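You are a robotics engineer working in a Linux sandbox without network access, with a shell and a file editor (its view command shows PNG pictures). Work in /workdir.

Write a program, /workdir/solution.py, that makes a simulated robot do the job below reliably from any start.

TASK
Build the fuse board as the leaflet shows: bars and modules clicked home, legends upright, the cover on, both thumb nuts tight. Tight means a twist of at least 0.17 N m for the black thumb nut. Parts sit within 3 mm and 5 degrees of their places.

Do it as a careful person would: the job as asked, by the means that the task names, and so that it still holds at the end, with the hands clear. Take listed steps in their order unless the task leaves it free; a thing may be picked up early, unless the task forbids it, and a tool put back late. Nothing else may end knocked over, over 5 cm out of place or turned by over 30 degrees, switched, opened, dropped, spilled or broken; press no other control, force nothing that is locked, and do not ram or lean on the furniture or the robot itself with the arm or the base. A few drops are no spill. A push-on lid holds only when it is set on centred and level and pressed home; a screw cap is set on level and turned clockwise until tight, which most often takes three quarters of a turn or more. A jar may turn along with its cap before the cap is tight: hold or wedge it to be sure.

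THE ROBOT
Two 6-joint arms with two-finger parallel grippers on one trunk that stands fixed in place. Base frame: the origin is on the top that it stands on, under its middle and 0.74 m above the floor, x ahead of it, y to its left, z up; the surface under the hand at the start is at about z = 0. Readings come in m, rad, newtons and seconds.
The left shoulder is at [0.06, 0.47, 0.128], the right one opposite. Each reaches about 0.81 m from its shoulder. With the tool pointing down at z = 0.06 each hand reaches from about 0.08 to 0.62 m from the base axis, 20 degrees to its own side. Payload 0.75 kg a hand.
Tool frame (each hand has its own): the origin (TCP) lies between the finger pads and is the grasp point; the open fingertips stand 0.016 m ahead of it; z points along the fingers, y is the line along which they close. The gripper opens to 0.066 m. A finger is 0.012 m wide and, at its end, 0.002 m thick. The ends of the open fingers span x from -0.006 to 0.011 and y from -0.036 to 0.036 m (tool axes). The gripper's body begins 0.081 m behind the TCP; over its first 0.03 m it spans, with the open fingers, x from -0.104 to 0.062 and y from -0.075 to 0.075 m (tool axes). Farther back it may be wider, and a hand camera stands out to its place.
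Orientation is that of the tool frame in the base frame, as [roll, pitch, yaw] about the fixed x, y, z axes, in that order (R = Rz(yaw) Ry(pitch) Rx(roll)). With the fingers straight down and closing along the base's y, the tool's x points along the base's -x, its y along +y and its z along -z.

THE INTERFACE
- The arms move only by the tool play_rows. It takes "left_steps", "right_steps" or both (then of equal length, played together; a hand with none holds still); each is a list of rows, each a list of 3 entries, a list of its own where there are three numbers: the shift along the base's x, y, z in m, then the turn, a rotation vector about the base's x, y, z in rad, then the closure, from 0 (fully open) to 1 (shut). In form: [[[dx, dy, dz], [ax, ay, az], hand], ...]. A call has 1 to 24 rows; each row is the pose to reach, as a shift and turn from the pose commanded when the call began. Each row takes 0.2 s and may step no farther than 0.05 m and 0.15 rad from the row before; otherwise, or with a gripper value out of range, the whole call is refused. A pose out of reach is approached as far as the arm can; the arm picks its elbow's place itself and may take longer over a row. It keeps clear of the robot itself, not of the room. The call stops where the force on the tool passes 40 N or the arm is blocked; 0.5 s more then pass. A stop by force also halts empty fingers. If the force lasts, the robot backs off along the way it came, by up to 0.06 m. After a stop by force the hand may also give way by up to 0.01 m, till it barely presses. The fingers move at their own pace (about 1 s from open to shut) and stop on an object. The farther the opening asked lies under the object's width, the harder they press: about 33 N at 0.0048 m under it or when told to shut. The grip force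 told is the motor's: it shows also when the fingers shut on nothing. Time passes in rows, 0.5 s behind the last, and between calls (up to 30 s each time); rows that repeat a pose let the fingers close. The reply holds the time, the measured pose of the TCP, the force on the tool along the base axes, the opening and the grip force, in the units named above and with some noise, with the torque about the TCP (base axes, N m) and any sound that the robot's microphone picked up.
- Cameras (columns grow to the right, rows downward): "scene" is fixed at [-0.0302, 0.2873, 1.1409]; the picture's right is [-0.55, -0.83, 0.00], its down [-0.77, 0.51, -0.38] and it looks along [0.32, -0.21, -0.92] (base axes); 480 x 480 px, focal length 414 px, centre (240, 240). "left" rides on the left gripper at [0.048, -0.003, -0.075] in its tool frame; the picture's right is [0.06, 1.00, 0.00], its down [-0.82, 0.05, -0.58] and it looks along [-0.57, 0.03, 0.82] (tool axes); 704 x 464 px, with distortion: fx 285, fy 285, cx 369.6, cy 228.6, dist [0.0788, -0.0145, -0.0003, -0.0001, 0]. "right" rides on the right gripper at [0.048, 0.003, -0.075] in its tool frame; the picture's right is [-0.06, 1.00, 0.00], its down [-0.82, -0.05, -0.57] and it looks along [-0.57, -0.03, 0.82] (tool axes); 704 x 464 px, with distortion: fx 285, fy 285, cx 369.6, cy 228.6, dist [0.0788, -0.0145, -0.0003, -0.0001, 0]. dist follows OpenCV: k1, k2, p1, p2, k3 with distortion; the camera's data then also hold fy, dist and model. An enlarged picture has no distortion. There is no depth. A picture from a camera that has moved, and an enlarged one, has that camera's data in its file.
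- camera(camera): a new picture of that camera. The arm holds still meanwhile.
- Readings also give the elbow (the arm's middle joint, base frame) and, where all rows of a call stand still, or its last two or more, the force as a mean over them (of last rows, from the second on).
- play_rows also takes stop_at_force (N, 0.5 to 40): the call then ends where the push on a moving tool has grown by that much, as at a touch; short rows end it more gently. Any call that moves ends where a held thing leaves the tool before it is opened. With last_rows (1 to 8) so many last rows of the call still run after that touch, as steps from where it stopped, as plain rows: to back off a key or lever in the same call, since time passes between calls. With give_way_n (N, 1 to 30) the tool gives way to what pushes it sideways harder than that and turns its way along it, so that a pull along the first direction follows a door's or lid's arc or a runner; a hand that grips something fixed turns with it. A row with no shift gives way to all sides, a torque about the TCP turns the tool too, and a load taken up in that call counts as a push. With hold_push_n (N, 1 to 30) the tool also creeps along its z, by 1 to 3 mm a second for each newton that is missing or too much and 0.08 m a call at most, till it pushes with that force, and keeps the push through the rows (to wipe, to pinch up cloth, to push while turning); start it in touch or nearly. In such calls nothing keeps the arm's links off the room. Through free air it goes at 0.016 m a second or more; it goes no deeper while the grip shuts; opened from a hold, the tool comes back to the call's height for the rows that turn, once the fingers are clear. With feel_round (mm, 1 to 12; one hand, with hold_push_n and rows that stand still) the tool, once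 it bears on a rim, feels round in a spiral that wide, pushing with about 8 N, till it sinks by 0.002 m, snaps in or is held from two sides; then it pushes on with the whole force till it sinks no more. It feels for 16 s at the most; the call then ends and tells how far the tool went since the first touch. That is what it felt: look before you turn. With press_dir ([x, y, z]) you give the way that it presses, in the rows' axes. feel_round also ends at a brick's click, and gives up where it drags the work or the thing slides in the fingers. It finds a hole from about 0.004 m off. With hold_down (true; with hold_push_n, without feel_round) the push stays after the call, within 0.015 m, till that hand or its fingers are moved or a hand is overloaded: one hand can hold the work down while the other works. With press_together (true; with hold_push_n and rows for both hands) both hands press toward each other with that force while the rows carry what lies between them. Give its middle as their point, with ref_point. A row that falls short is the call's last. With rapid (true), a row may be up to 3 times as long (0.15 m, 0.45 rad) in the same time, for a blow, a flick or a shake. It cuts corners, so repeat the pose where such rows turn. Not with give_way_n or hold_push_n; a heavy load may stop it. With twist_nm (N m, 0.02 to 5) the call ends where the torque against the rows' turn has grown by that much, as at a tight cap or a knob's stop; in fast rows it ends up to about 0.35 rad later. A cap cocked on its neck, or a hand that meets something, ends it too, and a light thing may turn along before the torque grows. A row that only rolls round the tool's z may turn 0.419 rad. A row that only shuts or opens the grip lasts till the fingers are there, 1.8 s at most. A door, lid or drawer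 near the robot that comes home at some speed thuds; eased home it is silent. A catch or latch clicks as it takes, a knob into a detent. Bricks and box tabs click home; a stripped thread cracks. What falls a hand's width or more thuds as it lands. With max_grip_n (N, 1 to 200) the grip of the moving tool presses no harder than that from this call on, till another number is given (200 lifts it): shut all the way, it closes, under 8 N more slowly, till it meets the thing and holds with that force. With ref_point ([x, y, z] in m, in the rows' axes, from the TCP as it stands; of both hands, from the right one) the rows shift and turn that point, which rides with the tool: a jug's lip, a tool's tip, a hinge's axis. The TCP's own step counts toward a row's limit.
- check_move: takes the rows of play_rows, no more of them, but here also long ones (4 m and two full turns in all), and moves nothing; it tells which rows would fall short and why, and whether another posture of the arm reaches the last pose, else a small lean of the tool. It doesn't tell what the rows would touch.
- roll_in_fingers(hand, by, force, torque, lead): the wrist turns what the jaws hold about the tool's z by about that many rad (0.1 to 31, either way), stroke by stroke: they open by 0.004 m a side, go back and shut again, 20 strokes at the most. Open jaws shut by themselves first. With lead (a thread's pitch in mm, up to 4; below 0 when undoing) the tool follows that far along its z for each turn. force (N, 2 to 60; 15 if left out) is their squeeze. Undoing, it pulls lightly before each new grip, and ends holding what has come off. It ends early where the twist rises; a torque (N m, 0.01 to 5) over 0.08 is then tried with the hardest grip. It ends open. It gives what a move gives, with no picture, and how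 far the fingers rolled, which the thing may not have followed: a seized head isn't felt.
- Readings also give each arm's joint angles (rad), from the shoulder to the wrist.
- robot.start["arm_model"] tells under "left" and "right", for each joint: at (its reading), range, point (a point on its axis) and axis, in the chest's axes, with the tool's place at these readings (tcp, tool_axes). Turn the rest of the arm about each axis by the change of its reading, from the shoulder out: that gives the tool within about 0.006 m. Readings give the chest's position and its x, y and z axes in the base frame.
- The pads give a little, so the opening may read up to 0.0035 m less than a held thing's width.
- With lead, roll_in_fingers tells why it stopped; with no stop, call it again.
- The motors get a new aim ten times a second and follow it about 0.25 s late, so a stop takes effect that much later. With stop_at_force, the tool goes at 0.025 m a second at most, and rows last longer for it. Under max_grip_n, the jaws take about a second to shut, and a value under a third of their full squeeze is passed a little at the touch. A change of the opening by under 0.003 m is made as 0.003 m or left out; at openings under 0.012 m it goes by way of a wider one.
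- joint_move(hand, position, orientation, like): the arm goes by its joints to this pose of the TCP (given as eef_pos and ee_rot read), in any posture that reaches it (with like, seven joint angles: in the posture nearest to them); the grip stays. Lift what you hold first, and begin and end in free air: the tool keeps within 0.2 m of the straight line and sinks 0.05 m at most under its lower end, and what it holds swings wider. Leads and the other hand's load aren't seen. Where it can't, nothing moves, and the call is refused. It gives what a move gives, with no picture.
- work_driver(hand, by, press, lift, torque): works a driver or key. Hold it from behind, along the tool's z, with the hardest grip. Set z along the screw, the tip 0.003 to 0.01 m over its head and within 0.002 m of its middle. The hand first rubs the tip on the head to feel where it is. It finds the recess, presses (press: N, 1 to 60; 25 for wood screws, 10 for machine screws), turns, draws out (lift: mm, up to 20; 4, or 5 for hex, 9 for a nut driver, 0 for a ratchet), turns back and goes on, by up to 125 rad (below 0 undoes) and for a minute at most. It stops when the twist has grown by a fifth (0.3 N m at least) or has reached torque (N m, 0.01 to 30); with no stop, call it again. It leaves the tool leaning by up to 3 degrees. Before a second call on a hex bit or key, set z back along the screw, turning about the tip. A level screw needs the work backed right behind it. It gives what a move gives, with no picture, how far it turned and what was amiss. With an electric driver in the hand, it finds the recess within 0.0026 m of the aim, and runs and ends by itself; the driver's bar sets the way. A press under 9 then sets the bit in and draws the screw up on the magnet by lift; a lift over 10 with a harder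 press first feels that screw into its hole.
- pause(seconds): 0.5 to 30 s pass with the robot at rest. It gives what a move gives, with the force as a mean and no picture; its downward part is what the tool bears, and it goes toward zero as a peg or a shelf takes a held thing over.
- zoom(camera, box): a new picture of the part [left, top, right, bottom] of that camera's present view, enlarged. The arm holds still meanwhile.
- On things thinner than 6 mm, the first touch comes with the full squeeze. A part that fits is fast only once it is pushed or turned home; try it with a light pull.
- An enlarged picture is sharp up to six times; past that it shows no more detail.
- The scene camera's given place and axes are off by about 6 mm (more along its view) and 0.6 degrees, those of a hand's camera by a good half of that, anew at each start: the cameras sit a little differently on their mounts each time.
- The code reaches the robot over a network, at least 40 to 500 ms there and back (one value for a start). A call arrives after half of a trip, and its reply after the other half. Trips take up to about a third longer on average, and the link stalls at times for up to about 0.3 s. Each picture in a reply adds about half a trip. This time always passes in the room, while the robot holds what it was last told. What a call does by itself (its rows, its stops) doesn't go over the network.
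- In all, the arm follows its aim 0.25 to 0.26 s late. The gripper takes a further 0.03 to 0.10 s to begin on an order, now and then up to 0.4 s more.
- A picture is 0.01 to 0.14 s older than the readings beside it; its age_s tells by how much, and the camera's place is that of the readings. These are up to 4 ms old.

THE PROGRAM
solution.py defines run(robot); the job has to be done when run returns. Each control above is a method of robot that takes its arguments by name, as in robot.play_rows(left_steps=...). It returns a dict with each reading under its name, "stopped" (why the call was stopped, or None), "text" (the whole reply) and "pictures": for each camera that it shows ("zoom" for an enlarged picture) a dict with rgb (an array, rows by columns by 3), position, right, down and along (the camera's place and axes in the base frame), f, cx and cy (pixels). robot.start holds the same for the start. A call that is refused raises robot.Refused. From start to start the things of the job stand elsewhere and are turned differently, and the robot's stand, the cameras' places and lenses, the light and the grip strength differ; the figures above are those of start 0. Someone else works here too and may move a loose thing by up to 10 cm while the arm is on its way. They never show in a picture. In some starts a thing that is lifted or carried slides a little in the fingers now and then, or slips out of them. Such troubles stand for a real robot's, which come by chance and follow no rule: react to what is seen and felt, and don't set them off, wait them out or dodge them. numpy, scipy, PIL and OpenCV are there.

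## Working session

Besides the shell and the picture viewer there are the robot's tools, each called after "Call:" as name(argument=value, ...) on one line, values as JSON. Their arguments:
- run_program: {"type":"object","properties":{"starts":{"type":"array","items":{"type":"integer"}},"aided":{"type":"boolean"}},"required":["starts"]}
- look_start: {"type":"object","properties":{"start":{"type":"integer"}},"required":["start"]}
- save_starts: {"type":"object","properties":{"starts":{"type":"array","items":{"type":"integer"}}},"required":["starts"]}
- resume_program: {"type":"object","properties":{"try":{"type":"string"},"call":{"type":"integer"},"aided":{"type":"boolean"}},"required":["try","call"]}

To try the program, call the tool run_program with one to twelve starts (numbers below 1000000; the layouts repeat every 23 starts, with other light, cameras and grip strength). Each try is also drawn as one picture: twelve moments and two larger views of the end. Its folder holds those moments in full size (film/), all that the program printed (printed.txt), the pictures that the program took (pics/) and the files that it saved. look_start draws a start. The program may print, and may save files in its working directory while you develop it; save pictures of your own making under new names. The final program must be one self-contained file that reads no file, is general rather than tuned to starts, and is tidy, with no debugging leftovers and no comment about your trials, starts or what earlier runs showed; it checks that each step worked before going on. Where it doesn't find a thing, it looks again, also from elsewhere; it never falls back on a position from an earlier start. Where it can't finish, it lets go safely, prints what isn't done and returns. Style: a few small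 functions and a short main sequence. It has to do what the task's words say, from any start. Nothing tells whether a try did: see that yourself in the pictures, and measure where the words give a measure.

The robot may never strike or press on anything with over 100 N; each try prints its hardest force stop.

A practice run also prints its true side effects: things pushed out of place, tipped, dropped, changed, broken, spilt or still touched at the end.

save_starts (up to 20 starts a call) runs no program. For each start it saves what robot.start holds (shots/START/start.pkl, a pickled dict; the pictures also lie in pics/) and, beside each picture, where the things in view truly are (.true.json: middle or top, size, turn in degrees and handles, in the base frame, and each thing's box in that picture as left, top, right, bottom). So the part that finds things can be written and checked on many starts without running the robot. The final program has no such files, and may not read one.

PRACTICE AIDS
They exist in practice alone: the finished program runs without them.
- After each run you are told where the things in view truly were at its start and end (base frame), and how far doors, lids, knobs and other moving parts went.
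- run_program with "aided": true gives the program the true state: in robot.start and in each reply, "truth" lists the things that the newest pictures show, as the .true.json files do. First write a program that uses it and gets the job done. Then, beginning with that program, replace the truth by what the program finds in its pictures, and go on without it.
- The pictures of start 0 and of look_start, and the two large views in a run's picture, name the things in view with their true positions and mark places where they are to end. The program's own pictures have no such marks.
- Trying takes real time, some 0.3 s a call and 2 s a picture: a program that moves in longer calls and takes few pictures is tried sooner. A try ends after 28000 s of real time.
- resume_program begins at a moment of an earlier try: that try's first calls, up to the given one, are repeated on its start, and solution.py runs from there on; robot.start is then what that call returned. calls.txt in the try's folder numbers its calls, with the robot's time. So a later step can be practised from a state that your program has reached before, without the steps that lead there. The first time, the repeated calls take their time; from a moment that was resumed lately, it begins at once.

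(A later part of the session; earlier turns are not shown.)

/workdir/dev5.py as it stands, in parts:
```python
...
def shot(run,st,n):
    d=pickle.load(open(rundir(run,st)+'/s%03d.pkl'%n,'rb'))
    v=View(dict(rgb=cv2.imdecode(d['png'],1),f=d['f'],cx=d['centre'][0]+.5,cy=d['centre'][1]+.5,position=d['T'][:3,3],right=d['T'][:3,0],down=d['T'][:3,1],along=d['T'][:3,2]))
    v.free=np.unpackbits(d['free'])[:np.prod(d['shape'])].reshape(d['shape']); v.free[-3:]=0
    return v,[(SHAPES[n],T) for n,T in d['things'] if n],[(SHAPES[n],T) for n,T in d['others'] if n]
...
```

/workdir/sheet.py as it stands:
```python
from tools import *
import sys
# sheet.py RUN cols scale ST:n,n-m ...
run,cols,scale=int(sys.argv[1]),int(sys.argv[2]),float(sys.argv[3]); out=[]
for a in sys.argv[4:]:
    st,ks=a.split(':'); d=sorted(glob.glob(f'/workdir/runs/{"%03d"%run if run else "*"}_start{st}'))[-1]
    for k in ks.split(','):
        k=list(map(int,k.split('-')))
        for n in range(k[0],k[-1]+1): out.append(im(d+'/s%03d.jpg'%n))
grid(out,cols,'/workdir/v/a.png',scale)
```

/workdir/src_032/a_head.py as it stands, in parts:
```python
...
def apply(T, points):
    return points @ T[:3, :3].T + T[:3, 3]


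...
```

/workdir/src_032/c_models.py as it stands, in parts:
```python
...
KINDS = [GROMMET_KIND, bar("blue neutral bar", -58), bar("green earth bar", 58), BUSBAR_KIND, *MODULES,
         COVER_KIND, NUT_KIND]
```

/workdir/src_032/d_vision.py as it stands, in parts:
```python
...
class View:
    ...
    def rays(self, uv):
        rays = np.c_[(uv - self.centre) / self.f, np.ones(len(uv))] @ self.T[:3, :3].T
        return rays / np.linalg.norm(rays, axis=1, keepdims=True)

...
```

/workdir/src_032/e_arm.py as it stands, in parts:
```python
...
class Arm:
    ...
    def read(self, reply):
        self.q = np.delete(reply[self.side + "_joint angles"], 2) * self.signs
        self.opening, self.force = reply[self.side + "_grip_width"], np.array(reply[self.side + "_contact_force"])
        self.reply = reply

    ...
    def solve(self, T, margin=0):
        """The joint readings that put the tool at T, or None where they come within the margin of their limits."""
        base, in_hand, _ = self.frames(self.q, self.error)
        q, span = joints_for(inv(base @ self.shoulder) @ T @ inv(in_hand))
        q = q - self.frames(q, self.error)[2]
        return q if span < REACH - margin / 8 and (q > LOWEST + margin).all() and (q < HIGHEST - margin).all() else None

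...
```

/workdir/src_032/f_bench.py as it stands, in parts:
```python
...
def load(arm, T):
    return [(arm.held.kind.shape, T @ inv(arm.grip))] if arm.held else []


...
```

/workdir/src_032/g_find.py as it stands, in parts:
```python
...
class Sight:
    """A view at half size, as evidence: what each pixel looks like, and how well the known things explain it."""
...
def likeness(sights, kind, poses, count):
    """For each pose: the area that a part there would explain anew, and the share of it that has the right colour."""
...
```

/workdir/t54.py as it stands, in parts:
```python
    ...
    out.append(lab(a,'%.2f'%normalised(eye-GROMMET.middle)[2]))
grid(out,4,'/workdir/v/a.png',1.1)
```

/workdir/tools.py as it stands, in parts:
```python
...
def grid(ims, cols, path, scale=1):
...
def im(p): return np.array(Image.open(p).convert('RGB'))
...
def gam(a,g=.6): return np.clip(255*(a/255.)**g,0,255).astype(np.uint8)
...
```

Call:
run_program(starts=[84,85,86,87,88,89,90,91,93,94])

```text
start 84: the program ran to its end; ended at 1636 s after 799 calls; force stops 0; side effects: none; picture: runs/032_start84/film.png
truly, at the start (base frame, m): slide-in grommet middle [0.445, 0.449, 0.021], turned 25.0 degrees; slide-in grommet middle [0.486, 0.288, 0.021], turned 160.0 degrees; slide-in grommet middle [0.437, 0.313, 0.021], turned 41.0 degrees; slide-in grommet middle [0.461, 0.233, 0.021], turned -68.0 degrees; orange busbar middle [0.499, -0.372, 0.021], turned -78.0 degrees; fuse board cover middle [0.305, 0.345, 0.033], turned -90.0 degrees; blue neutral bar middle [0.447, 0.064, 0.016], turned 97.0 degrees; green earth bar middle [0.48, -0.021, 0.021], turned -90.0 degrees; red main switch middle [0.157, -0.03, 0.024], turned -180.0 degrees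; white trip switch middle [0.405, -0.146, 0.027], turned -108.0 degrees; black breaker middle [0.37, -0.318, 0.047], turned -90.0 degrees; purple breaker middle [0.245, -0.22, 0.047], turned -90.0 degrees; purple breaker middle [0.37, -0.367, 0.047], turned -90.0 degrees; yellow breaker middle [0.245, -0.318, 0.047], turned -90.0 degrees; blue breaker middle [0.37, -0.269, 0.047], turned -90.0 degrees; blue breaker middle [0.245, -0.367, 0.047], turned -90.0 degrees
truly, at the end (base frame, m): slide-in grommet middle [0.398, 0.131, 0.026], turned -90.0 degrees; slide-in grommet middle [0.399, 0.011, 0.026], turned 89.0 degrees; slide-in grommet middle [0.398, 0.071, 0.026], turned -90.0 degrees; slide-in grommet middle [0.398, -0.049, 0.026], turned -90.0 degrees; orange busbar middle [0.263, 0.04, 0.025], turned -90.0 degrees; fuse board cover middle [0.305, 0.04, 0.063], turned -89.0 degrees; blue neutral bar middle [0.366, 0.099, 0.025], turned 90.0 degrees; green earth bar middle [0.366, -0.017, 0.025], turned -90.0 degrees; red main switch middle [0.304, 0.131, 0.058], turned -90.0 degrees; white trip switch middle [0.305, 0.095, 0.058], turned -90.0 degrees; black breaker middle [0.305, 0.068, 0.058], turned -90.0 degrees; purple breaker middle [0.305, 0.05, 0.058], turned -90.0 degrees; purple breaker middle [0.305, 0.032, 0.058], turned -90.0 degrees; yellow breaker middle [0.305, 0.014, 0.058], turned -90.0 degrees; blue breaker middle [0.305, -0.004, 0.058], turned -90.0 degrees; blue breaker middle [0.305, -0.022, 0.058], turned -90.0 degrees
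The fuse board is built.

start 85: the program ran to its end; ended at 1914 s after 1075 calls; force stops 3, the hardest at 44 N; side effects: none; picture: runs/032_start85/film.png
truly, at the start (base frame, m): slide-in grommet middle [0.459, 0.432, 0.021], turned 35.0 degrees; slide-in grommet middle [0.466, 0.363, 0.021], turned -60.0 degrees; slide-in grommet middle [0.493, 0.315, 0.021], turned -44.0 degrees; slide-in grommet middle [0.453, 0.249, 0.021], turned 159.0 degrees; orange busbar middle [0.491, -0.352, 0.021], turned 94.0 degrees; fuse board cover middle [0.303, 0.461, 0.033], turned 104.0 degrees; blue neutral bar middle [0.449, 0.046, 0.016], turned 35.0 degrees; green earth bar middle [0.441, -0.03, 0.016], turned -50.0 degrees; red main switch middle [0.159, -0.143, 0.023], turned 179.0 degrees; white trip switch middle [0.37, -0.155, 0.047], turned -90.0 degrees; black breaker middle [0.37, -0.318, 0.047], turned -90.0 degrees; purple breaker middle [0.245, -0.22, 0.047], turned -90.0 degrees; purple breaker middle [0.37, -0.367, 0.047], turned -90.0 degrees; yellow breaker middle [0.245, -0.318, 0.047], turned -90.0 degrees; blue breaker middle [0.37, -0.269, 0.047], turned -90.0 degrees; blue breaker middle [0.245, -0.367, 0.047], turned -90.0 degrees
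truly, at the end (base frame, m): slide-in grommet middle [0.399, 0.132, 0.026], turned -90.0 degrees; slide-in grommet middle [0.399, 0.072, 0.026], turned -90.0 degrees; fuse board cover middle [0.306, 0.041, 0.063], turned -90.0 degrees; blue neutral bar middle [0.367, 0.1, 0.025], turned -90.0 degrees; green earth bar middle [0.367, -0.016, 0.025], turned -90.0 degrees; red main switch middle [0.305, 0.132, 0.058], turned -90.0 degrees; white trip switch middle [0.306, 0.096, 0.058], turned -90.0 degrees; black breaker middle [0.306, 0.069, 0.058], turned -90.0 degrees; purple breaker middle [0.306, 0.051, 0.058], turned -90.0 degrees; purple breaker middle [0.306, 0.033, 0.058], turned -90.0 degrees; yellow breaker middle [0.306, 0.015, 0.058], turned -90.0 degrees; blue breaker middle [0.306, -0.003, 0.058], turned -90.0 degrees; blue breaker middle [0.306, -0.021, 0.058], turned -90.0 degrees; green breaker middle [0.306, -0.039, 0.058], turned -90.0 degrees; grey blank module middle [0.306, -0.057, 0.054], turned -90.0 degrees; black thumb nut middle [0.236, 0.154, 0.081], turned 159.0 degrees
The fuse board is built.

start 86: the program ran to its end; ended at 1587 s after 685 calls; force stops 0; side effects: none; picture: runs/032_start86/film.png
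truly, at the start (base frame, m): slide-in grommet middle [0.507, 0.226, 0.021], turned 155.0 degrees; slide-in grommet middle [0.513, 0.332, 0.021], turned -74.0 degrees; slide-in grommet middle [0.434, 0.269, 0.021], turned 36.0 degrees; slide-in grommet middle [0.438, 0.168, 0.021], turned 10.0 degrees; orange busbar middle [0.479, -0.3, 0.021], turned -90.0 degrees; fuse board cover middle [0.305, 0.295, 0.033], turned -90.0 degrees; blue neutral bar middle [0.436, 0.005, 0.016], turned 71.0 degrees; green earth bar middle [0.456, -0.092, 0.016], turned 178.0 degrees; red main switch middle [0.164, -0.186, 0.024], turned 180.0 degrees; white trip switch middle [0.37, -0.205, 0.047], turned -90.0 degrees; black breaker middle [0.37, -0.368, 0.047], turned -90.0 degrees; purple breaker middle [0.245, -0.27, 0.047], turned -90.0 degrees; purple breaker middle [0.37, -0.417, 0.047], turned -90.0 degrees; yellow breaker middle [0.245, -0.368, 0.047], turned -90.0 degrees; blue breaker middle [0.37, -0.319, 0.047], turned -90.0 degrees; blue breaker middle [0.245, -0.417, 0.047], turned -90.0 degrees
truly, at the end (base frame, m): slide-in grommet middle [0.399, -0.041, 0.026], turned 89.0 degrees; slide-in grommet middle [0.399, 0.02, 0.026], turned -90.0 degrees; slide-in grommet middle [0.399, -0.101, 0.026], turned -90.0 degrees; fuse board cover middle [0.307, -0.012, 0.063], turned -90.0 degrees; red main switch middle [0.306, 0.079, 0.058], turned -90.0 degrees; white trip switch middle [0.306, 0.043, 0.058], turned -90.0 degrees; black breaker middle [0.306, 0.016, 0.058], turned -90.0 degrees; purple breaker middle [0.306, -0.002, 0.058], turned -90.0 degrees; purple breaker middle [0.306, -0.02, 0.058], turned -90.0 degrees; yellow breaker middle [0.306, -0.038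, 0.058], turned -90.0 degrees; blue breaker middle [0.306, -0.056, 0.058], turned -90.0 degrees; blue breaker middle [0.306, -0.074, 0.058], turned -90.0 degrees; green breaker middle [0.307, -0.092, 0.058], turned -90.0 degrees; grey blank module middle [0.307, -0.11, 0.054], turned -90.0 degrees; black thumb nut middle [0.236, 0.101, 0.081], turned -13.0 degrees; black thumb nut middle [0.236, -0.123, 0.081], turned -106.0 degrees
The fuse board is built.

start 87: the program ran to its end; ended at 1577 s after 754 calls; force stops 0; side effects: none; picture: runs/032_start87/film.png
truly, at the start (base frame, m): slide-in grommet middle [0.427, 0.499, 0.019], turned 79.0 degrees; slide-in grommet middle [0.477, 0.36, 0.021], turned -6.0 degrees; slide-in grommet middle [0.434, 0.439, 0.021], turned -21.0 degrees; slide-in grommet middle [0.475, 0.247, 0.021], turned -90.0 degrees; orange busbar middle [0.519, -0.229, 0.021], turned -177.0 degrees; fuse board cover middle [0.305, 0.345, 0.033], turned -90.0 degrees; blue neutral bar middle [0.46, 0.137, 0.016], turned 159.0 degrees; green earth bar middle [0.464, 0.006, 0.016], turned -128.0 degrees; red main switch middle [0.202, -0.166, 0.027], turned -174.0 degrees; white trip switch middle [0.377, -0.15, 0.027], turned 136.0 degrees; black breaker middle [0.37, -0.318, 0.047], turned -90.0 degrees; purple breaker middle [0.245, -0.22, 0.047], turned -90.0 degrees; purple breaker middle [0.37, -0.367, 0.047], turned -90.0 degrees; yellow breaker middle [0.245, -0.318, 0.047], turned -90.0 degrees; blue breaker middle [0.37, -0.269, 0.047], turned -90.0 degrees; blue breaker middle [0.245, -0.367, 0.047], turned -90.0 degrees
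truly, at the end (base frame, m): slide-in grommet middle [0.399, 0.072, 0.026], turned -90.0 degrees; orange busbar middle [0.263, 0.041, 0.025], turned -90.0 degrees; fuse board cover middle [0.305, 0.041, 0.063], turned -90.0 degrees; blue neutral bar middle [0.367, 0.1, 0.025], turned 90.0 degrees; green earth bar middle [0.367, -0.016, 0.025], turned -90.0 degrees; red main switch middle [0.306, 0.132, 0.058], turned -90.0 degrees; white trip switch middle [0.306, 0.096, 0.058], turned -90.0 degrees; black breaker middle [0.306, 0.069, 0.058], turned -90.0 degrees; purple breaker middle [0.306, 0.051, 0.058], turned -90.0 degrees; purple breaker middle [0.305, 0.033, 0.058], turned -90.0 degrees; yellow breaker middle [0.305, 0.015, 0.058], turned -90.0 degrees; blue breaker middle [0.306, -0.003, 0.058], turned -90.0 degrees; blue breaker middle [0.306, -0.021, 0.058], turned -90.0 degrees; green breaker middle [0.306, -0.039, 0.058], turned -90.0 degrees; grey blank module middle [0.306, -0.057, 0.054], turned -90.0 degrees; black thumb nut middle [0.236, 0.154, 0.081], turned -115.0 degrees
The fuse board is built.

start 88: the program ran to its end; ended at 1721 s after 803 calls; force stops 0; side effects: none; picture: runs/032_start88/film.png
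truly, at the start (base frame, m): slide-in grommet middle [0.536, 0.316, 0.006], turned -76.0 degrees; slide-in grommet middle [0.431, 0.362, 0.021], turned 153.0 degrees; slide-in grommet middle [0.432, 0.305, 0.021], turned -32.0 degrees; slide-in grommet middle [0.462, 0.223, 0.021], turned -7.0 degrees; orange busbar middle [0.517, -0.256, 0.021], turned -147.0 degrees; fuse board cover middle [0.305, 0.345, 0.033], turned -90.0 degrees; blue neutral bar middle [0.46, 0.12, 0.016], turned -16.0 degrees; green earth bar middle [0.444, -0.039, 0.016], turned 93.0 degrees; red main switch middle [0.146, -0.051, 0.018], turned 0.0 degrees; white trip switch middle [0.369, -0.141, 0.027], turned 2.0 degrees; black breaker middle [0.37, -0.318, 0.047], turned -90.0 degrees; purple breaker middle [0.245, -0.22, 0.047], turned -90.0 degrees; purple breaker middle [0.37, -0.367, 0.047], turned -90.0 degrees; yellow breaker middle [0.245, -0.318, 0.047], turned -90.0 degrees; blue breaker middle [0.37, -0.269, 0.047], turned -90.0 degrees; blue breaker middle [0.245, -0.367, 0.047], turned -90.0 degrees
truly, at the end (base frame, m): slide-in grommet middle [0.399, 0.072, 0.026], turned -89.0 degrees; slide-in grommet middle [0.398, 0.132, 0.026], turned 91.0 degrees; slide-in grommet middle [0.399, 0.011, 0.026], turned 90.0 degrees; orange busbar middle [0.262, 0.04, 0.025], turned -90.0 degrees; fuse board cover middle [0.305, 0.042, 0.063], turned -89.0 degrees; blue neutral bar middle [0.366, 0.099, 0.025], turned -90.0 degrees; green earth bar middle [0.366, -0.017, 0.025], turned 91.0 degrees; red main switch middle [0.304, 0.13, 0.058], turned -90.0 degrees; white trip switch middle [0.305, 0.095, 0.058], turned -90.0 degrees; black breaker middle [0.305, 0.068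, 0.058], turned -90.0 degrees; purple breaker middle [0.305, 0.05, 0.058], turned -90.0 degrees; purple breaker middle [0.305, 0.032, 0.058], turned -90.0 degrees; yellow breaker middle [0.305, 0.014, 0.058], turned -90.0 degrees; blue breaker middle [0.305, -0.004, 0.058], turned -90.0 degrees; blue breaker middle [0.306, -0.022, 0.058], turned -90.0 degrees; green breaker middle [0.306, -0.04, 0.058], turned -90.0 degrees
The fuse board is built.

start 89: the program ran to its end; ended at 1329 s after 607 calls; force stops 0; side effects: none; picture: runs/032_start89/film.png
truly, at the start (base frame, m): slide-in grommet middle [0.534, 0.306, 0.011], turned 41.0 degrees; slide-in grommet middle [0.498, 0.368, 0.021], turned 121.0 degrees; slide-in grommet middle [0.437, 0.382, 0.021], turned 176.0 degrees; slide-in grommet middle [0.432, 0.259, 0.021], turned 99.0 degrees; orange busbar middle [0.504, -0.361, 0.021], turned -102.0 degrees; fuse board cover middle [0.305, 0.345, 0.033], turned -90.0 degrees; blue neutral bar middle [0.48, 0.101, 0.021], turned -90.0 degrees; green earth bar middle [0.439, 0.009, 0.016], turned 74.0 degrees; red main switch middle [0.162, -0.146, 0.023], turned 180.0 degrees; white trip switch middle [0.331, -0.141, 0.027], turned -113.0 degrees; black breaker middle [0.37, -0.318, 0.047], turned -90.0 degrees; purple breaker middle [0.245, -0.22, 0.047], turned -90.0 degrees; purple breaker middle [0.37, -0.367, 0.047], turned -90.0 degrees; yellow breaker middle [0.245, -0.318, 0.047], turned -90.0 degrees; blue breaker middle [0.37, -0.269, 0.047], turned -90.0 degrees; blue breaker middle [0.245, -0.367, 0.047], turned -90.0 degrees
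truly, at the end (base frame, m): slide-in grommet middle [0.398, 0.011, 0.026], turned 91.0 degrees; slide-in grommet middle [0.398, 0.072, 0.026], turned 90.0 degrees; slide-in grommet middle [0.397, 0.132, 0.026], turned 90.0 degrees; slide-in grommet middle [0.399, -0.049, 0.026], turned 91.0 degrees; orange busbar middle [0.262, 0.04, 0.025], turned -89.0 degrees; fuse board cover middle [0.305, 0.345, 0.033], turned -90.0 degrees; blue neutral bar middle [0.365, 0.099, 0.025], turned -89.0 degrees; green earth bar middle [0.367, -0.017, 0.025], turned 91.0 degrees; red main switch middle [0.304, 0.131, 0.058], turned -90.0 degrees; white trip switch middle [0.305, 0.095, 0.058], turned -89.0 degrees; black breaker middle [0.369, -0.357, 0.03], turned -87.0 degrees; purple breaker middle [0.245, -0.22, 0.047], turned -90.0 degrees; purple breaker middle [0.371, -0.422, 0.016], turned 90.0 degrees; yellow breaker middle [0.245, -0.318, 0.047], turned -90.0 degrees; blue breaker middle [0.37, -0.269, 0.047], turned -90.0 degrees; blue breaker middle [0.245, -0.367, 0.047], turned -90.0 degrees
Stopped because the black breaker can be neither taken nor shoved. Not done: black breaker, purple breaker, purple breaker, yellow breaker, blue breaker, blue breaker, green breaker, grey blank, cover, thumb nut, thumb nut.

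start 90: the program ran to its end; ended at 1680 s after 693 calls; force stops 1, the hardest at 47 N; side effects: none; picture: runs/032_start90/film.png
truly, at the start (base frame, m): slide-in grommet middle [0.535, 0.304, 0.006], turned -122.0 degrees; slide-in grommet middle [0.458, 0.515, 0.012], turned 2.0 degrees; slide-in grommet middle [0.438, 0.436, 0.021], turned 118.0 degrees; slide-in grommet middle [0.431, 0.246, 0.021], turned -150.0 degrees; orange busbar middle [0.485, -0.317, 0.021], turned -93.0 degrees; fuse board cover middle [0.305, 0.345, 0.033], turned -90.0 degrees; blue neutral bar middle [0.458, 0.123, 0.016], turned -47.0 degrees; green earth bar middle [0.48, -0.021, 0.021], turned -90.0 degrees; red main switch middle [0.153, -0.15, 0.023], turned 180.0 degrees; white trip switch middle [0.37, -0.155, 0.047], turned -90.0 degrees; black breaker middle [0.37, -0.318, 0.047], turned -90.0 degrees; purple breaker middle [0.245, -0.22, 0.047], turned -90.0 degrees; purple breaker middle [0.37, -0.367, 0.047], turned -90.0 degrees; yellow breaker middle [0.245, -0.318, 0.047], turned -90.0 degrees; blue breaker middle [0.37, -0.269, 0.047], turned -90.0 degrees; blue breaker middle [0.245, -0.367, 0.047], turned -90.0 degrees
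truly, at the end (base frame, m): slide-in grommet middle [0.4, -0.049, 0.026], turned -89.0 degrees; fuse board cover middle [0.305, 0.04, 0.063], turned -89.0 degrees; blue neutral bar middle [0.366, 0.099, 0.025], turned -90.0 degrees; green earth bar middle [0.367, -0.017, 0.025], turned -90.0 degrees; red main switch middle [0.305, 0.131, 0.058], turned -90.0 degrees; white trip switch middle [0.305, 0.095, 0.058], turned -90.0 degrees; black breaker middle [0.305, 0.067, 0.058], turned -89.0 degrees; purple breaker middle [0.306, 0.049, 0.058], turned -89.0 degrees; purple breaker middle [0.306, 0.031, 0.058], turned -89.0 degrees; yellow breaker middle [0.306, 0.013, 0.058], turned -89.0 degrees; blue breaker middle [0.306, -0.005, 0.058], turned -89.0 degrees; blue breaker middle [0.306, -0.023, 0.058], turned -89.0 degrees; green breaker middle [0.306, -0.041, 0.058], turned -89.0 degrees; grey blank module middle [0.307, -0.059, 0.054], turned -89.0 degrees; black thumb nut middle [0.234, 0.151, 0.081], turned -124.0 degrees; black thumb nut middle [0.237, -0.072, 0.081], turned -125.0 degrees
The fuse board is built.

start 91: the program ran to its end; ended at 1570 s after 752 calls; force stops 1, the hardest at 41 N; side effects: none; picture: runs/032_start91/film.png
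truly, at the start (base frame, m): slide-in grommet middle [0.433, 0.357, 0.021], turned 50.0 degrees; slide-in grommet middle [0.536, 0.441, 0.006], turned 130.0 degrees; slide-in grommet middle [0.497, 0.301, 0.021], turned -50.0 degrees; slide-in grommet middle [0.439, 0.255, 0.021], turned 166.0 degrees; orange busbar middle [0.504, -0.322, 0.021], turned -138.0 degrees; fuse board cover middle [0.305, 0.345, 0.033], turned -90.0 degrees; blue neutral bar middle [0.465, 0.146, 0.016], turned -9.0 degrees; green earth bar middle [0.48, -0.021, 0.021], turned -90.0 degrees; red main switch middle [0.245, -0.155, 0.047], turned -90.0 degrees; white trip switch middle [0.438, -0.121, 0.027], turned 114.0 degrees; black breaker middle [0.37, -0.318, 0.047], turned -90.0 degrees; purple breaker middle [0.245, -0.22, 0.047], turned -90.0 degrees; purple breaker middle [0.37, -0.367, 0.047], turned -90.0 degrees; yellow breaker middle [0.245, -0.318, 0.047], turned -90.0 degrees; blue breaker middle [0.37, -0.269, 0.047], turned -90.0 degrees; blue breaker middle [0.245, -0.367, 0.047], turned -90.0 degrees
truly, at the end (base frame, m): slide-in grommet middle [0.397, 0.072, 0.026], turned -90.0 degrees; slide-in grommet middle [0.397, -0.049, 0.026], turned 90.0 degrees; orange busbar middle [0.261, 0.042, 0.025], turned -90.0 degrees; fuse board cover middle [0.303, 0.04, 0.063], turned -90.0 degrees; blue neutral bar middle [0.365, 0.1, 0.025], turned -90.0 degrees; green earth bar middle [0.365, -0.016, 0.025], turned -90.0 degrees; red main switch middle [0.303, 0.131, 0.058], turned -89.0 degrees; white trip switch middle [0.304, 0.095, 0.058], turned -90.0 degrees; purple breaker middle [0.304, 0.051, 0.058], turned -90.0 degrees; purple breaker middle [0.304,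 0.033, 0.058], turned -90.0 degrees; yellow breaker middle [0.303, 0.015, 0.058], turned -90.0 degrees; blue breaker middle [0.303, -0.003, 0.058], turned -90.0 degrees; blue breaker middle [0.304, -0.021, 0.058], turned -90.0 degrees; green breaker middle [0.303, -0.039, 0.058], turned -90.0 degrees; grey blank module middle [0.304, -0.057, 0.054], turned -90.0 degrees; black thumb nut middle [0.234, 0.154, 0.081], turned -123.0 degrees
The fuse board is built.

start 93: the program ran to its end; ended at 1956 s after 746 calls; force stops 0; side effects: none; picture: runs/032_start93/film.png
truly, at the start (base frame, m): slide-in grommet middle [0.505, 0.297, 0.021], turned 79.0 degrees; slide-in grommet middle [0.452, 0.348, 0.021], turned -139.0 degrees; slide-in grommet middle [0.467, 0.487, 0.021], turned -144.0 degrees; slide-in grommet middle [0.5, 0.169, 0.021], turned 85.0 degrees; orange busbar middle [0.455, -0.295, 0.021], turned -84.0 degrees; fuse board cover middle [0.305, 0.345, 0.033], turned -90.0 degrees; blue neutral bar middle [0.48, 0.101, 0.021], turned -90.0 degrees; green earth bar middle [0.431, 0.095, 0.016], turned -100.0 degrees; red main switch middle [0.153, -0.07, 0.023], turned 151.0 degrees; white trip switch middle [0.376, -0.155, 0.027], turned -108.0 degrees; black breaker middle [0.37, -0.318, 0.047], turned -90.0 degrees; purple breaker middle [0.245, -0.22, 0.047], turned -90.0 degrees; purple breaker middle [0.37, -0.367, 0.047], turned -90.0 degrees; yellow breaker middle [0.245, -0.318, 0.047], turned -90.0 degrees; blue breaker middle [0.37, -0.269, 0.047], turned -90.0 degrees; blue breaker middle [0.245, -0.367, 0.047], turned -90.0 degrees
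truly, at the end (base frame, m): slide-in grommet middle [0.397, 0.071, 0.026], turned 90.0 degrees; slide-in grommet middle [0.398, 0.13, 0.026], turned 90.0 degrees; slide-in grommet middle [0.398, -0.05, 0.026], turned -90.0 degrees; orange busbar middle [0.262, 0.04, 0.025], turned -90.0 degrees; fuse board cover middle [0.304, 0.042, 0.063], turned -90.0 degrees; blue neutral bar middle [0.365, 0.098, 0.025], turned -90.0 degrees; green earth bar middle [0.365, -0.018, 0.025], turned -90.0 degrees; red main switch middle [0.304, 0.13, 0.058], turned -90.0 degrees; white trip switch middle [0.304, 0.094, 0.058], turned -90.0 degrees; black breaker middle [0.304, 0.067, 0.058], turned -90.0 degrees; purple breaker middle [0.304, 0.049, 0.058], turned -90.0 degrees; purple breaker middle [0.304, 0.031, 0.058], turned -90.0 degrees; yellow breaker middle [0.304, 0.013, 0.058], turned -90.0 degrees; blue breaker middle [0.304, -0.005, 0.058], turned -90.0 degrees; blue breaker middle [0.304, -0.023, 0.058], turned -90.0 degrees; green breaker middle [0.304, -0.041, 0.058], turned -90.0 degrees
The fuse board is built.

start 94: the program ran to its end; ended at 1526 s after 730 calls; force stops 0; side effects: none; picture: runs/032_start94/film.png
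truly, at the start (base frame, m): slide-in grommet middle [0.419, 0.402, 0.021], turned 90.0 degrees; slide-in grommet middle [0.485, 0.427, 0.021], turned 127.0 degrees; slide-in grommet middle [0.433, 0.271, 0.021], turned 92.0 degrees; slide-in grommet middle [0.475, 0.247, 0.021], turned -90.0 degrees; orange busbar middle [0.527, -0.303, 0.02], turned -166.0 degrees; fuse board cover middle [0.305, 0.345, 0.033], turned -90.0 degrees; blue neutral bar middle [0.442, 0.151, 0.016], turned 90.0 degrees; green earth bar middle [0.441, 0.047, 0.016], turned -79.0 degrees; red main switch middle [0.135, -0.184, 0.022], turned -178.0 degrees; white trip switch middle [0.37, -0.155, 0.047], turned -90.0 degrees; black breaker middle [0.37, -0.318, 0.047], turned -90.0 degrees; purple breaker middle [0.245, -0.22, 0.047], turned -90.0 degrees; purple breaker middle [0.37, -0.367, 0.047], turned -90.0 degrees; yellow breaker middle [0.245, -0.318, 0.047], turned -90.0 degrees; blue breaker middle [0.37, -0.269, 0.047], turned -90.0 degrees; blue breaker middle [0.245, -0.367, 0.047], turned -90.0 degrees
truly, at the end (base frame, m): slide-in grommet middle [0.398, 0.071, 0.026], turned 89.0 degrees; slide-in grommet middle [0.398, 0.131, 0.026], turned 89.0 degrees; slide-in grommet middle [0.399, 0.011, 0.026], turned 90.0 degrees; orange busbar middle [0.263, 0.04, 0.025], turned -89.0 degrees; fuse board cover middle [0.306, 0.04, 0.063], turned -90.0 degrees; blue neutral bar middle [0.366, 0.099, 0.025], turned -90.0 degrees; green earth bar middle [0.367, -0.017, 0.025], turned -90.0 degrees; red main switch middle [0.305, 0.131, 0.058], turned -90.0 degrees; white trip switch middle [0.305, 0.095, 0.058], turned -90.0 degrees; black breaker middle [0.305, 0.068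, 0.058], turned -90.0 degrees; purple breaker middle [0.305, 0.05, 0.058], turned -90.0 degrees; purple breaker middle [0.305, 0.032, 0.058], turned -90.0 degrees; yellow breaker middle [0.306, 0.014, 0.058], turned -90.0 degrees; blue breaker middle [0.306, -0.004, 0.058], turned -90.0 degrees; blue breaker middle [0.306, -0.022, 0.058], turned -90.0 degrees; green breaker middle [0.306, -0.04, 0.058], turned -90.0 degrees
The fuse board is built.
```

```bash
cd /workdir; ls runs/032_start89 | head; ls runs/032_start89/pics | wc -l; ls runs/032_start89/film; grep -n -i "left the tool\|thud\|heard\|stopped" runs/032_start89/calls.txt | cut -c1-220 | head -30; head -5 runs/032_start89/calls.txt | cut -c1-250
```

```text
calls.txt
film
film.png
pics
printed.txt
solution.py
314
00_0s.png
01_46s.png
02_89s.png
03_159s.png
04_222s.png
05_311s.png
06_435s.png
07_619s.png
08_806s.png
09_993s.png
10_1161s.png
11_1329s.png
1 1.0 s joint_move
2 3.4 s play_rows
3 4.6 s joint_move
4 6.8 s play_rows
5 7.2 s zoom
```

View /workdir/runs/032_start89/film.png

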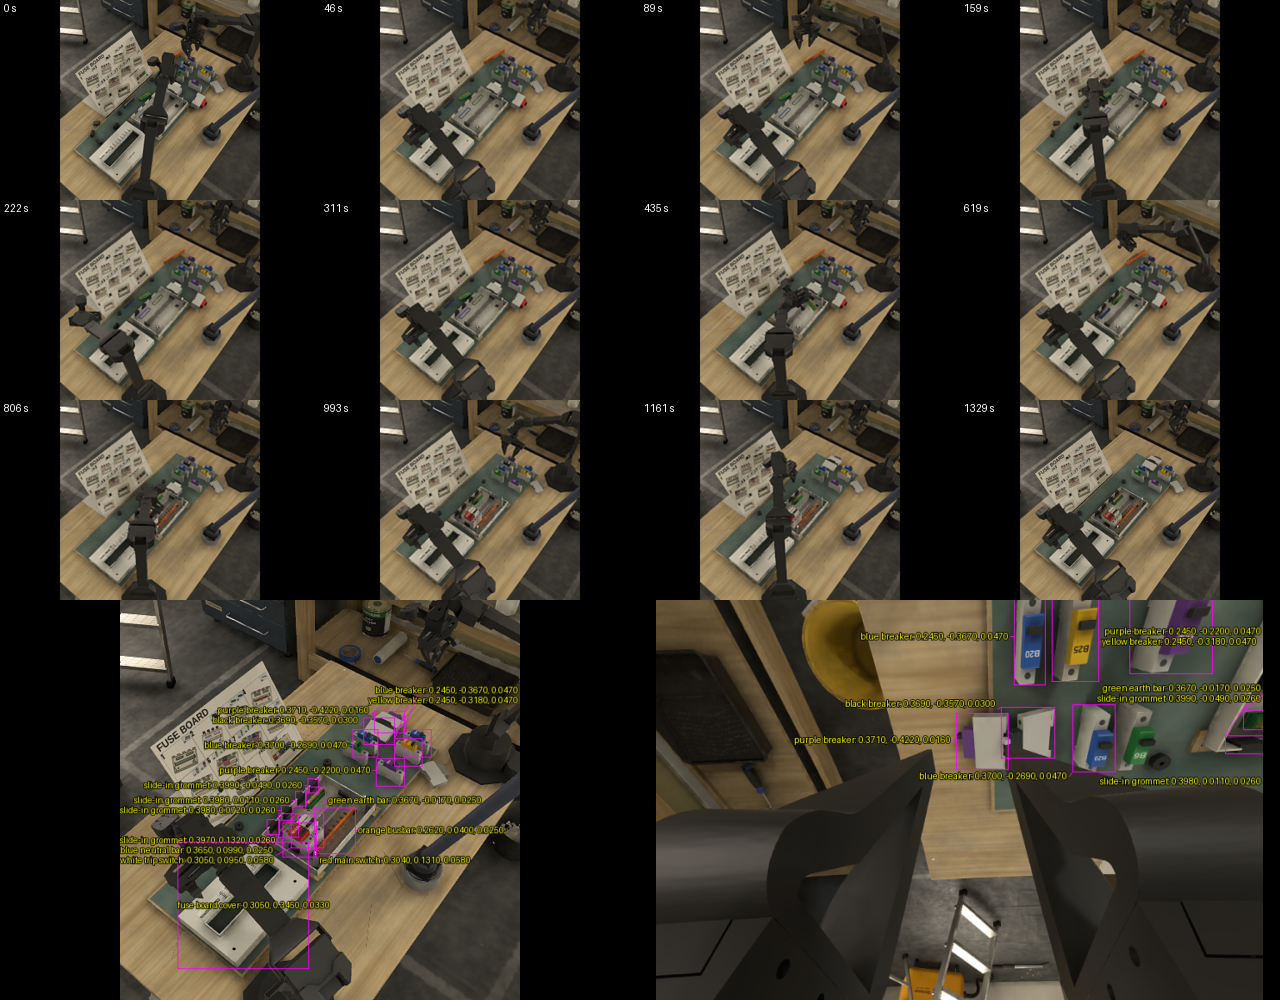

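```bash
cd /workdir && awk '$2>800 && $2<1100' runs/032_start89/calls.txt | awk '{printf "%s:%s:%s ", $1,$2,substr($4,1,4)}'; echo; ls runs/032_start89/pics | tail -100 | grep png | tr '\n' ' '; grep -c zoom runs/032_start89/calls.txt
```

```text
383:802.8:play 384:803.2:zoom 385:805.8:play 386:806.1:zoom 387:807.6:play 388:809.5:play 389:812.2:play 390:813.3:play 391:815.9:play 392:817.0:play 393:818.1:play 394:819.4:play 395:821.3:play 396:828.9:play 397:832.9:play 398:833.3:zoom 399:835.3:play 400:837.4:play 401:837.7:zoom 402:840.3:play 403:842.2:play 404:844.1:play 405:847.9:play 406:848.3:zoom 407:850.1:play 408:851.7:play 409:852.8:play 410:854.1:play 411:856.0:play 412:859.2:play 413:859.5:zoom 414:861.5:play 415:864.0:play 416:864.3:zoom 417:866.8:play 418:868.8:play 419:870.7:play 420:873.4:play 421:874.5:play 422:875.6:join 423:876.6:play 424:878.1:play 425:881.3:play 426:884.4:play 427:885.7:play 428:889.2:play 429:889.6:zoom 430:893.3:play 431:897.4:play 432:897.8:zoom 433:901.0:play 434:901.4:zoom 435:903.8:play 436:904.1:zoom 437:911.9:play 438:915.1:play 439:915.5:zoom 440:917.9:play 441:920.3:play 442:920.6:zoom 443:923.1:play 444:924.9:play 445:926.8:play 446:931.9:play 447:935.8:play 448:936.1:zoom 449:938.0:play 450:939.7:play 451:940.8:play 452:942.1:play 453:944.0:play 454:948.8:play 455:952.9:play 456:953.3:zoom 457:955.2:play 458:956.7:play 459:957.1:zoom 460:959.6:play 461:961.6:play 462:963.5:play 463:966.8:play 464:969.9:play 465:970.3:zoom 466:973.1:play 467:973.5:zoom 468:975.1:play 469:976.8:play 470:979.5:play 471:980.5:play 472:983.2:play 473:984.5:play 474:985.6:play 475:986.8:play 476:988.7:play 477:993.1:play 478:993.5:zoom 479:995.4:play 480:996.9:play 481:997.2:zoom 482:999.8:play 483:1001.8:play 484:1003.7:play 485:1005.9:play 486:1007.0:play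 487:1008.1:join 488:1009.2:play 489:1010.7:play 490:1014.8:play 491:1016.0:play 492:1019.3:play 493:1019.7:zoom 494:1023.6:play 495:1025.8:play 496:1026.2:zoom 497:1029.5:play 498:1029.9:zoom 499:1032.5:play 500:1032.9:zoom 501:1045.1:play 502:1046.2:play 503:1049.5:play 504:1050.6:play 505:1054.0:play 506:1054.4:zoom 507:1058.3:play 508:1060.2:play 509:1060.6:zoom 510:1063.6:play 511:1064.0:zoom 512:1066.8:play 513:1067.1:zoom 514:1081.1:play 515:1082.2:play 516:1085.3:play 517:1086.4:play 518:1090.0:play 519:1090.4:zoom 520:1094.3:play 521:1096.2:play 522:1096.6:zoom 523:1099.5:play 524:1099.9:zoom 
466_zoom.png 479_zoom.png 483_zoom.png 485_zoom.png 487_zoom.png 490_zoom.png 493_zoom.png 499_zoom.png 508_zoom.png 511_zoom.png 517_zoom.png 519_zoom.png 531_zoom.png 534_zoom.png 546_zoom.png 549_zoom.png 551_zoom.png 553_zoom.png 560_zoom.png 563_zoom.png 565_zoom.png 567_zoom.png 573_zoom.png 576_zoom.png 578_zoom.png 581_zoom.png 587_zoom.png 590_zoom.png 592_zoom.png 594_zoom.png 600_zoom.png 604_zoom.png 606_zoom.png 608_zoom.png 614_zoom.png 617_zoom.png 619_zoom.png 621_zoom.png 628_zoom.png 631_zoom.png 633_zoom.png 635_zoom.png 641_zoom.png 644_zoom.png 646_zoom.png 648_zoom.png 655_zoom.png 658_zoom.png 660_zoom.png 662_zoom.png 154
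```

```bash
cd /workdir && cat > zs.py <<'EOF'
from tools import *
import sys
# zs.py RUN START cols scale callfrom callto : the zoom pictures of a final-build run, by call number
run,st,cols,scale,a,b=int(sys.argv[1]),sys.argv[2],int(sys.argv[3]),float(sys.argv[4]),int(sys.argv[5]),int(sys.argv[6])
d='/workdir/runs/%03d_start%s'%(run,st)
calls=[int(l.split()[0]) for l in open(d+'/calls.txt') if l.split()[-1]=='zoom']; fs=sorted(glob.glob(d+'/pics/*_zoom.png'),key=lambda f:int(f.split('/')[-1].split('_')[0]))
out=[]
for c,f in zip(calls,fs):
    if a<=c<=b:
        x=np.ascontiguousarray(gam(im(f),.7)); x=cv2.resize(x,(704,464)); cv2.putText(x,str(c),(5,40),0,1.4,(255,255,0),3); out.append(x)
grid(out,cols,'/workdir/v/a.png',scale)
EOF
python zs.py 32 89 4 .5 456 506
```

```text
(no output)
```

View /workdir/v/a.png

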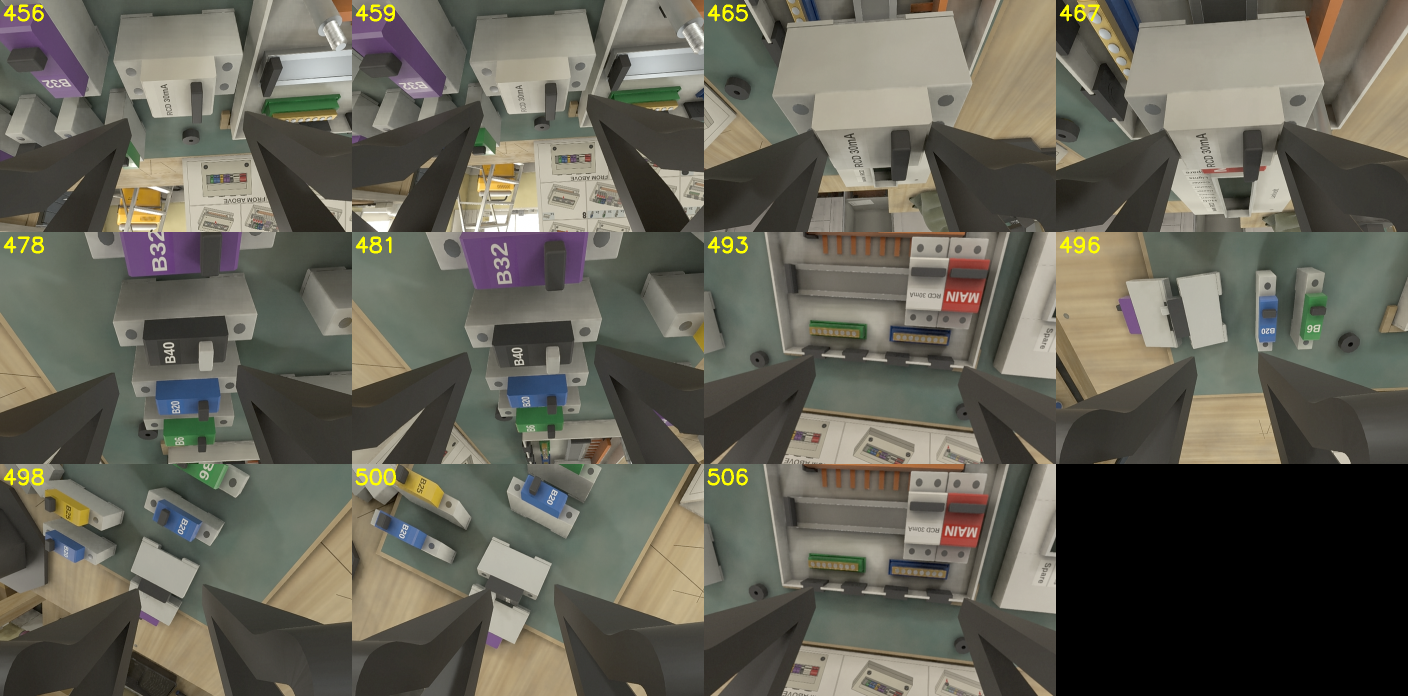

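```bash
cd /workdir && cat mock.py; cat > t96.py <<'EOF'
from dev5 import *
import re
KS={id(k.shape):k for k in KINDS}
res=[]
for d in sorted(glob.glob('runs/031_*')+glob.glob('runs/027_*')):
    run,st=int(d[5:8]),int(d.split('start')[1])
    ns=[int(m[1]) for m in re.finditer(r'#(\d+) search',open(d+'/log.txt').read())]
    for n in ns[1:]:
        tags=[pickle.load(open(d+'/s%03d.pkl'%k,'rb'))['tag'] for k in range(n-3,n+1)]
        if tags[0]=='search': continue
        shots=[shot(run,st,k) for k in (n-2,n-1,n)]; views=[s[0] for s in shots]; things=shots[0][1]+shots[0][2]
        A=sum(np.eye(3)-np.outer(r,r) for r in [v.rays(np.array([[352,232]]))[0] for v in views]); b=sum((np.eye(3)-np.outer(r,r))@v.T[:3,3] for v in views for r in v.rays(np.array([[352,232]])))
        p=np.linalg.solve(A,b); sights=[Sight(v,things) for v in views]
        for shape,T in things:
            k=KS.get(id(shape))
            if k is None: continue
            m=apply(T,shape.middle); dist=np.linalg.norm((m-p)[:2])
            if dist<.14 and not (abs(m[:2]-[.305,.04])<[.105,.15]).all():
                res.append((likeness(sights,k,T[None],2000)[1][0],k.name,run,st,n,round(dist,3)))
res.sort(); print(len(res),np.percentile([r[0] for r in res],[5,10,25,50,75]))
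for r in res[:25]: print('%.2f'%r[0],*r[1:])
EOF
OMP_NUM_THREADS=1 timeout 550 python t96.py
```

```text
from dev5 import *
import dev5
class Mock:
    class Refused(Exception): pass
    def __init__(s,b):
        s.b=b; s.t=0; s.cmd={a.side:a.told(a.q) for a in b.arms}; s.close={a.side:0 for a in b.arms}; s.width={a.side:0 for a in b.arms}; s.n=0
    def reply(s,heard=''):
        r=dict(stopped=None,text='twist',t=s.t,heard=heard); s.n+=1
        for a in s.b.arms:
            q=joints_for(inv(a.shoulder)@s.cmd[a.side])[0]; q=q-lead(q,a.way)
            r[a.side+'_joint angles']=np.insert(q*a.signs,2,0); r[a.side+'_contact_force']=[0,0,0]; r[a.side+'_grip_width']=max(.066*(1-s.close[a.side]),s.width[a.side])
            if .066*(1-s.close[a.side])>s.width[a.side]: s.width[a.side]=0
        return r
    def play_rows(s,**k):
        (name,rows),=k.items(); side=name[:-6]; assert len(rows)<=24
        last=np.zeros(6)
        for r in rows:
            d=np.r_[r[0],r[1]]; assert (apart(moved(np.eye(4),last),moved(np.eye(4),d))<[.05,.15]).all(),(last,d); last=d
        s.cmd[side]=moved(s.cmd[side],last); s.close[side]=rows[-1][2]; s.t+=.2*len(rows)+.7
        return s.reply('snap' if len(rows)==9 and sys._getframe(3).f_code.co_name=='push' else '')
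    def joint_move(s,hand,position,orientation):
        s.cmd[hand]=pose(position,Rotation.from_euler('xyz',orientation).as_matrix()); return s.reply()
    def roll_in_fingers(s,**k): return dict(s.reply(),stopped='twist')
_close=dev5.close_on
def close_on2(pick,part): pick.arm.robot.width[pick.arm.side]=0; o=pick.arm.open_to; pick.arm.open_to=lambda x:(pick.arm.robot.width.__setitem__(pick.arm.side,pick.grasp.width-.001),o(x)); _close(pick,part); del pick.arm.open_to
dev5.close_on=close_on2
dev5.see_part=lambda *a:None
dev5.offset=lambda p,t:np.zeros(2)+(apart(p.T,t)[0]>.02)
dev5.see_load=lambda b,a:setattr(a.held,'T',a.tool()@inv(a.grip))
dev5.see_box=lambda b,a:b.box
def lose2(b,p): p.sure=True
dev5.lose=lose2
V=int(os.environ.get('V',0))
def LOG(*a):
    if V or a[0] in('SETBACK','shove'): print('   ',*a,flush=True)
dev5.LOG=LOG
for st in sys.argv[1:]:
    b=full_layout(int(st)); r=Mock(b); t0=time.time()
    for a in b.arms: a.robot=r
    try:
        for kind in KINDS:
            if kind is KINDS[4]: persist(b,stage_nuts)
            for seat in kind.seats:
                if not any(p.kind is kind for p in b.loose()): continue
                persist(b,mount,kind,b.box@seat,tries=3)
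    except Setback as s: print('FAILED',kind.name,s)
    print(st,'sim %.0f s, %d calls, cpu %.0f'%(r.t,r.n,time.time()-t0),flush=True)
142 [0.59 0.63 0.7  0.78 0.85]
0.23 green breaker 31 104 78 0.066
0.35 blue breaker 31 104 78 0.064
0.49 black breaker 31 101 91 0.072
0.54 yellow breaker 27 81 537 0.082
0.54 yellow breaker 27 81 572 0.089
0.55 yellow breaker 27 81 659 0.137
0.58 green earth bar 31 98 61 0.125
0.59 green breaker 27 81 235 0.138
0.59 grommet 27 81 659 0.08
0.60 purple breaker 27 80 77 0.041
0.63 purple breaker 31 104 74 0.112
0.63 green breaker 31 83 96 0.039
0.63 grommet 27 81 659 0.025
0.63 purple breaker 31 104 78 0.135
0.63 blue breaker 31 77 118 0.101
0.64 yellow breaker 27 73 63 0.122
0.64 green breaker 31 77 122 0.095
0.64 black breaker 31 104 74 0.072
0.64 blue breaker 27 79 95 0.079
0.65 blue breaker 31 83 96 0.088
0.66 blue breaker 31 101 91 0.122
0.66 thumb nut 31 78 57 0.032
0.66 grommet 27 81 659 0.139
0.67 grommet 27 81 235 0.118
0.67 purple breaker 31 101 91 0.023
```

```bash
cd /workdir && export OMP_NUM_THREADS=1; python sheet.py 31 3 .66 104:72-74,76-78; grep -v " cal \|force" runs/031_start104/log.txt | awk '/#70/{f=1} /#82/{f=0} f' | cut -c1-150
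```

```text
  540 c209 #70 load green earth bar 0.44 [0.09 0.02 -0.13 0.00 0.18 0.04]
  540 c209 #71 load green earth bar 0.44 [0.09 0.02 -0.14 0.00 0.17 0.04]
  541 c210 above [0.04 0.38 0.14 0.05 -0.01 0.11]
  543 c211 peck [0.71 0.58 1.7] [0.48 0.71 1.7 0.16 -0.15 0.12] [1.3 2.2 13.7]
  546 c213 pushed 16 [0.59 0.87 3.0 0.40 -0.31 0.12] False
  549 c215 pushed 24 [0.24 0.37 2.4 0.30 -0.25 0.18] False
  552 c216 REPLY play_rows None snap 
  553 c217 pushed 31 [0.27 0.42 0.93 0.40 -0.31 0.18] True
  557 c220 ===== 6 busbar 997
  566 c223 => busbar [451.0 -227.2 9.8] [0.00 -0.01 1.00] 0.45 1588.3 0.87
  566 c223 #74 search
  566 c223 shove busbar right [30.6 -25.7 0.00] 34.4
  588 c226 #75 part busbar 0.50 0.88 [0.70 1.5 0.45 0.28 0.03 0.02]
  596 c229 dragged [-4.2 6.0 1.1 -0.20 -0.09 0.65] [-4.8 -3.3 1.9]
  597 c230 dragged [1.3 -2.3 2.6 0.01 -0.23 0.66] [2.7 6.3 0.00]
  609 c236 => busbar [479.8 -232.4 8.2] [0.02 -0.00 1.00] 0.39 1703.8 0.89
  609 c236 #78 search
  609 c236 pick busbar right 0.00 [20.0 0.00 14.0] [0.00 0.00 -1.0] 0.02
  616 c237 #79 part busbar 0.38 0.90 [-1.0 0.01 0.68 0.35 1.3 -0.03]
  616 c237 #80 part busbar 0.39 0.90 [-1.0 0.02 0.66 0.41 1.4 -0.03]
  621 c239 #81 part busbar 0.42 0.91 [-0.95 -0.64 0.58 -0.29 1.2 0.15]
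  623 c240 at grasp [-0.81 -0.04 -0.29 -0.19 0.29 0.04]
  624 c241 width 5.0 6.0
```

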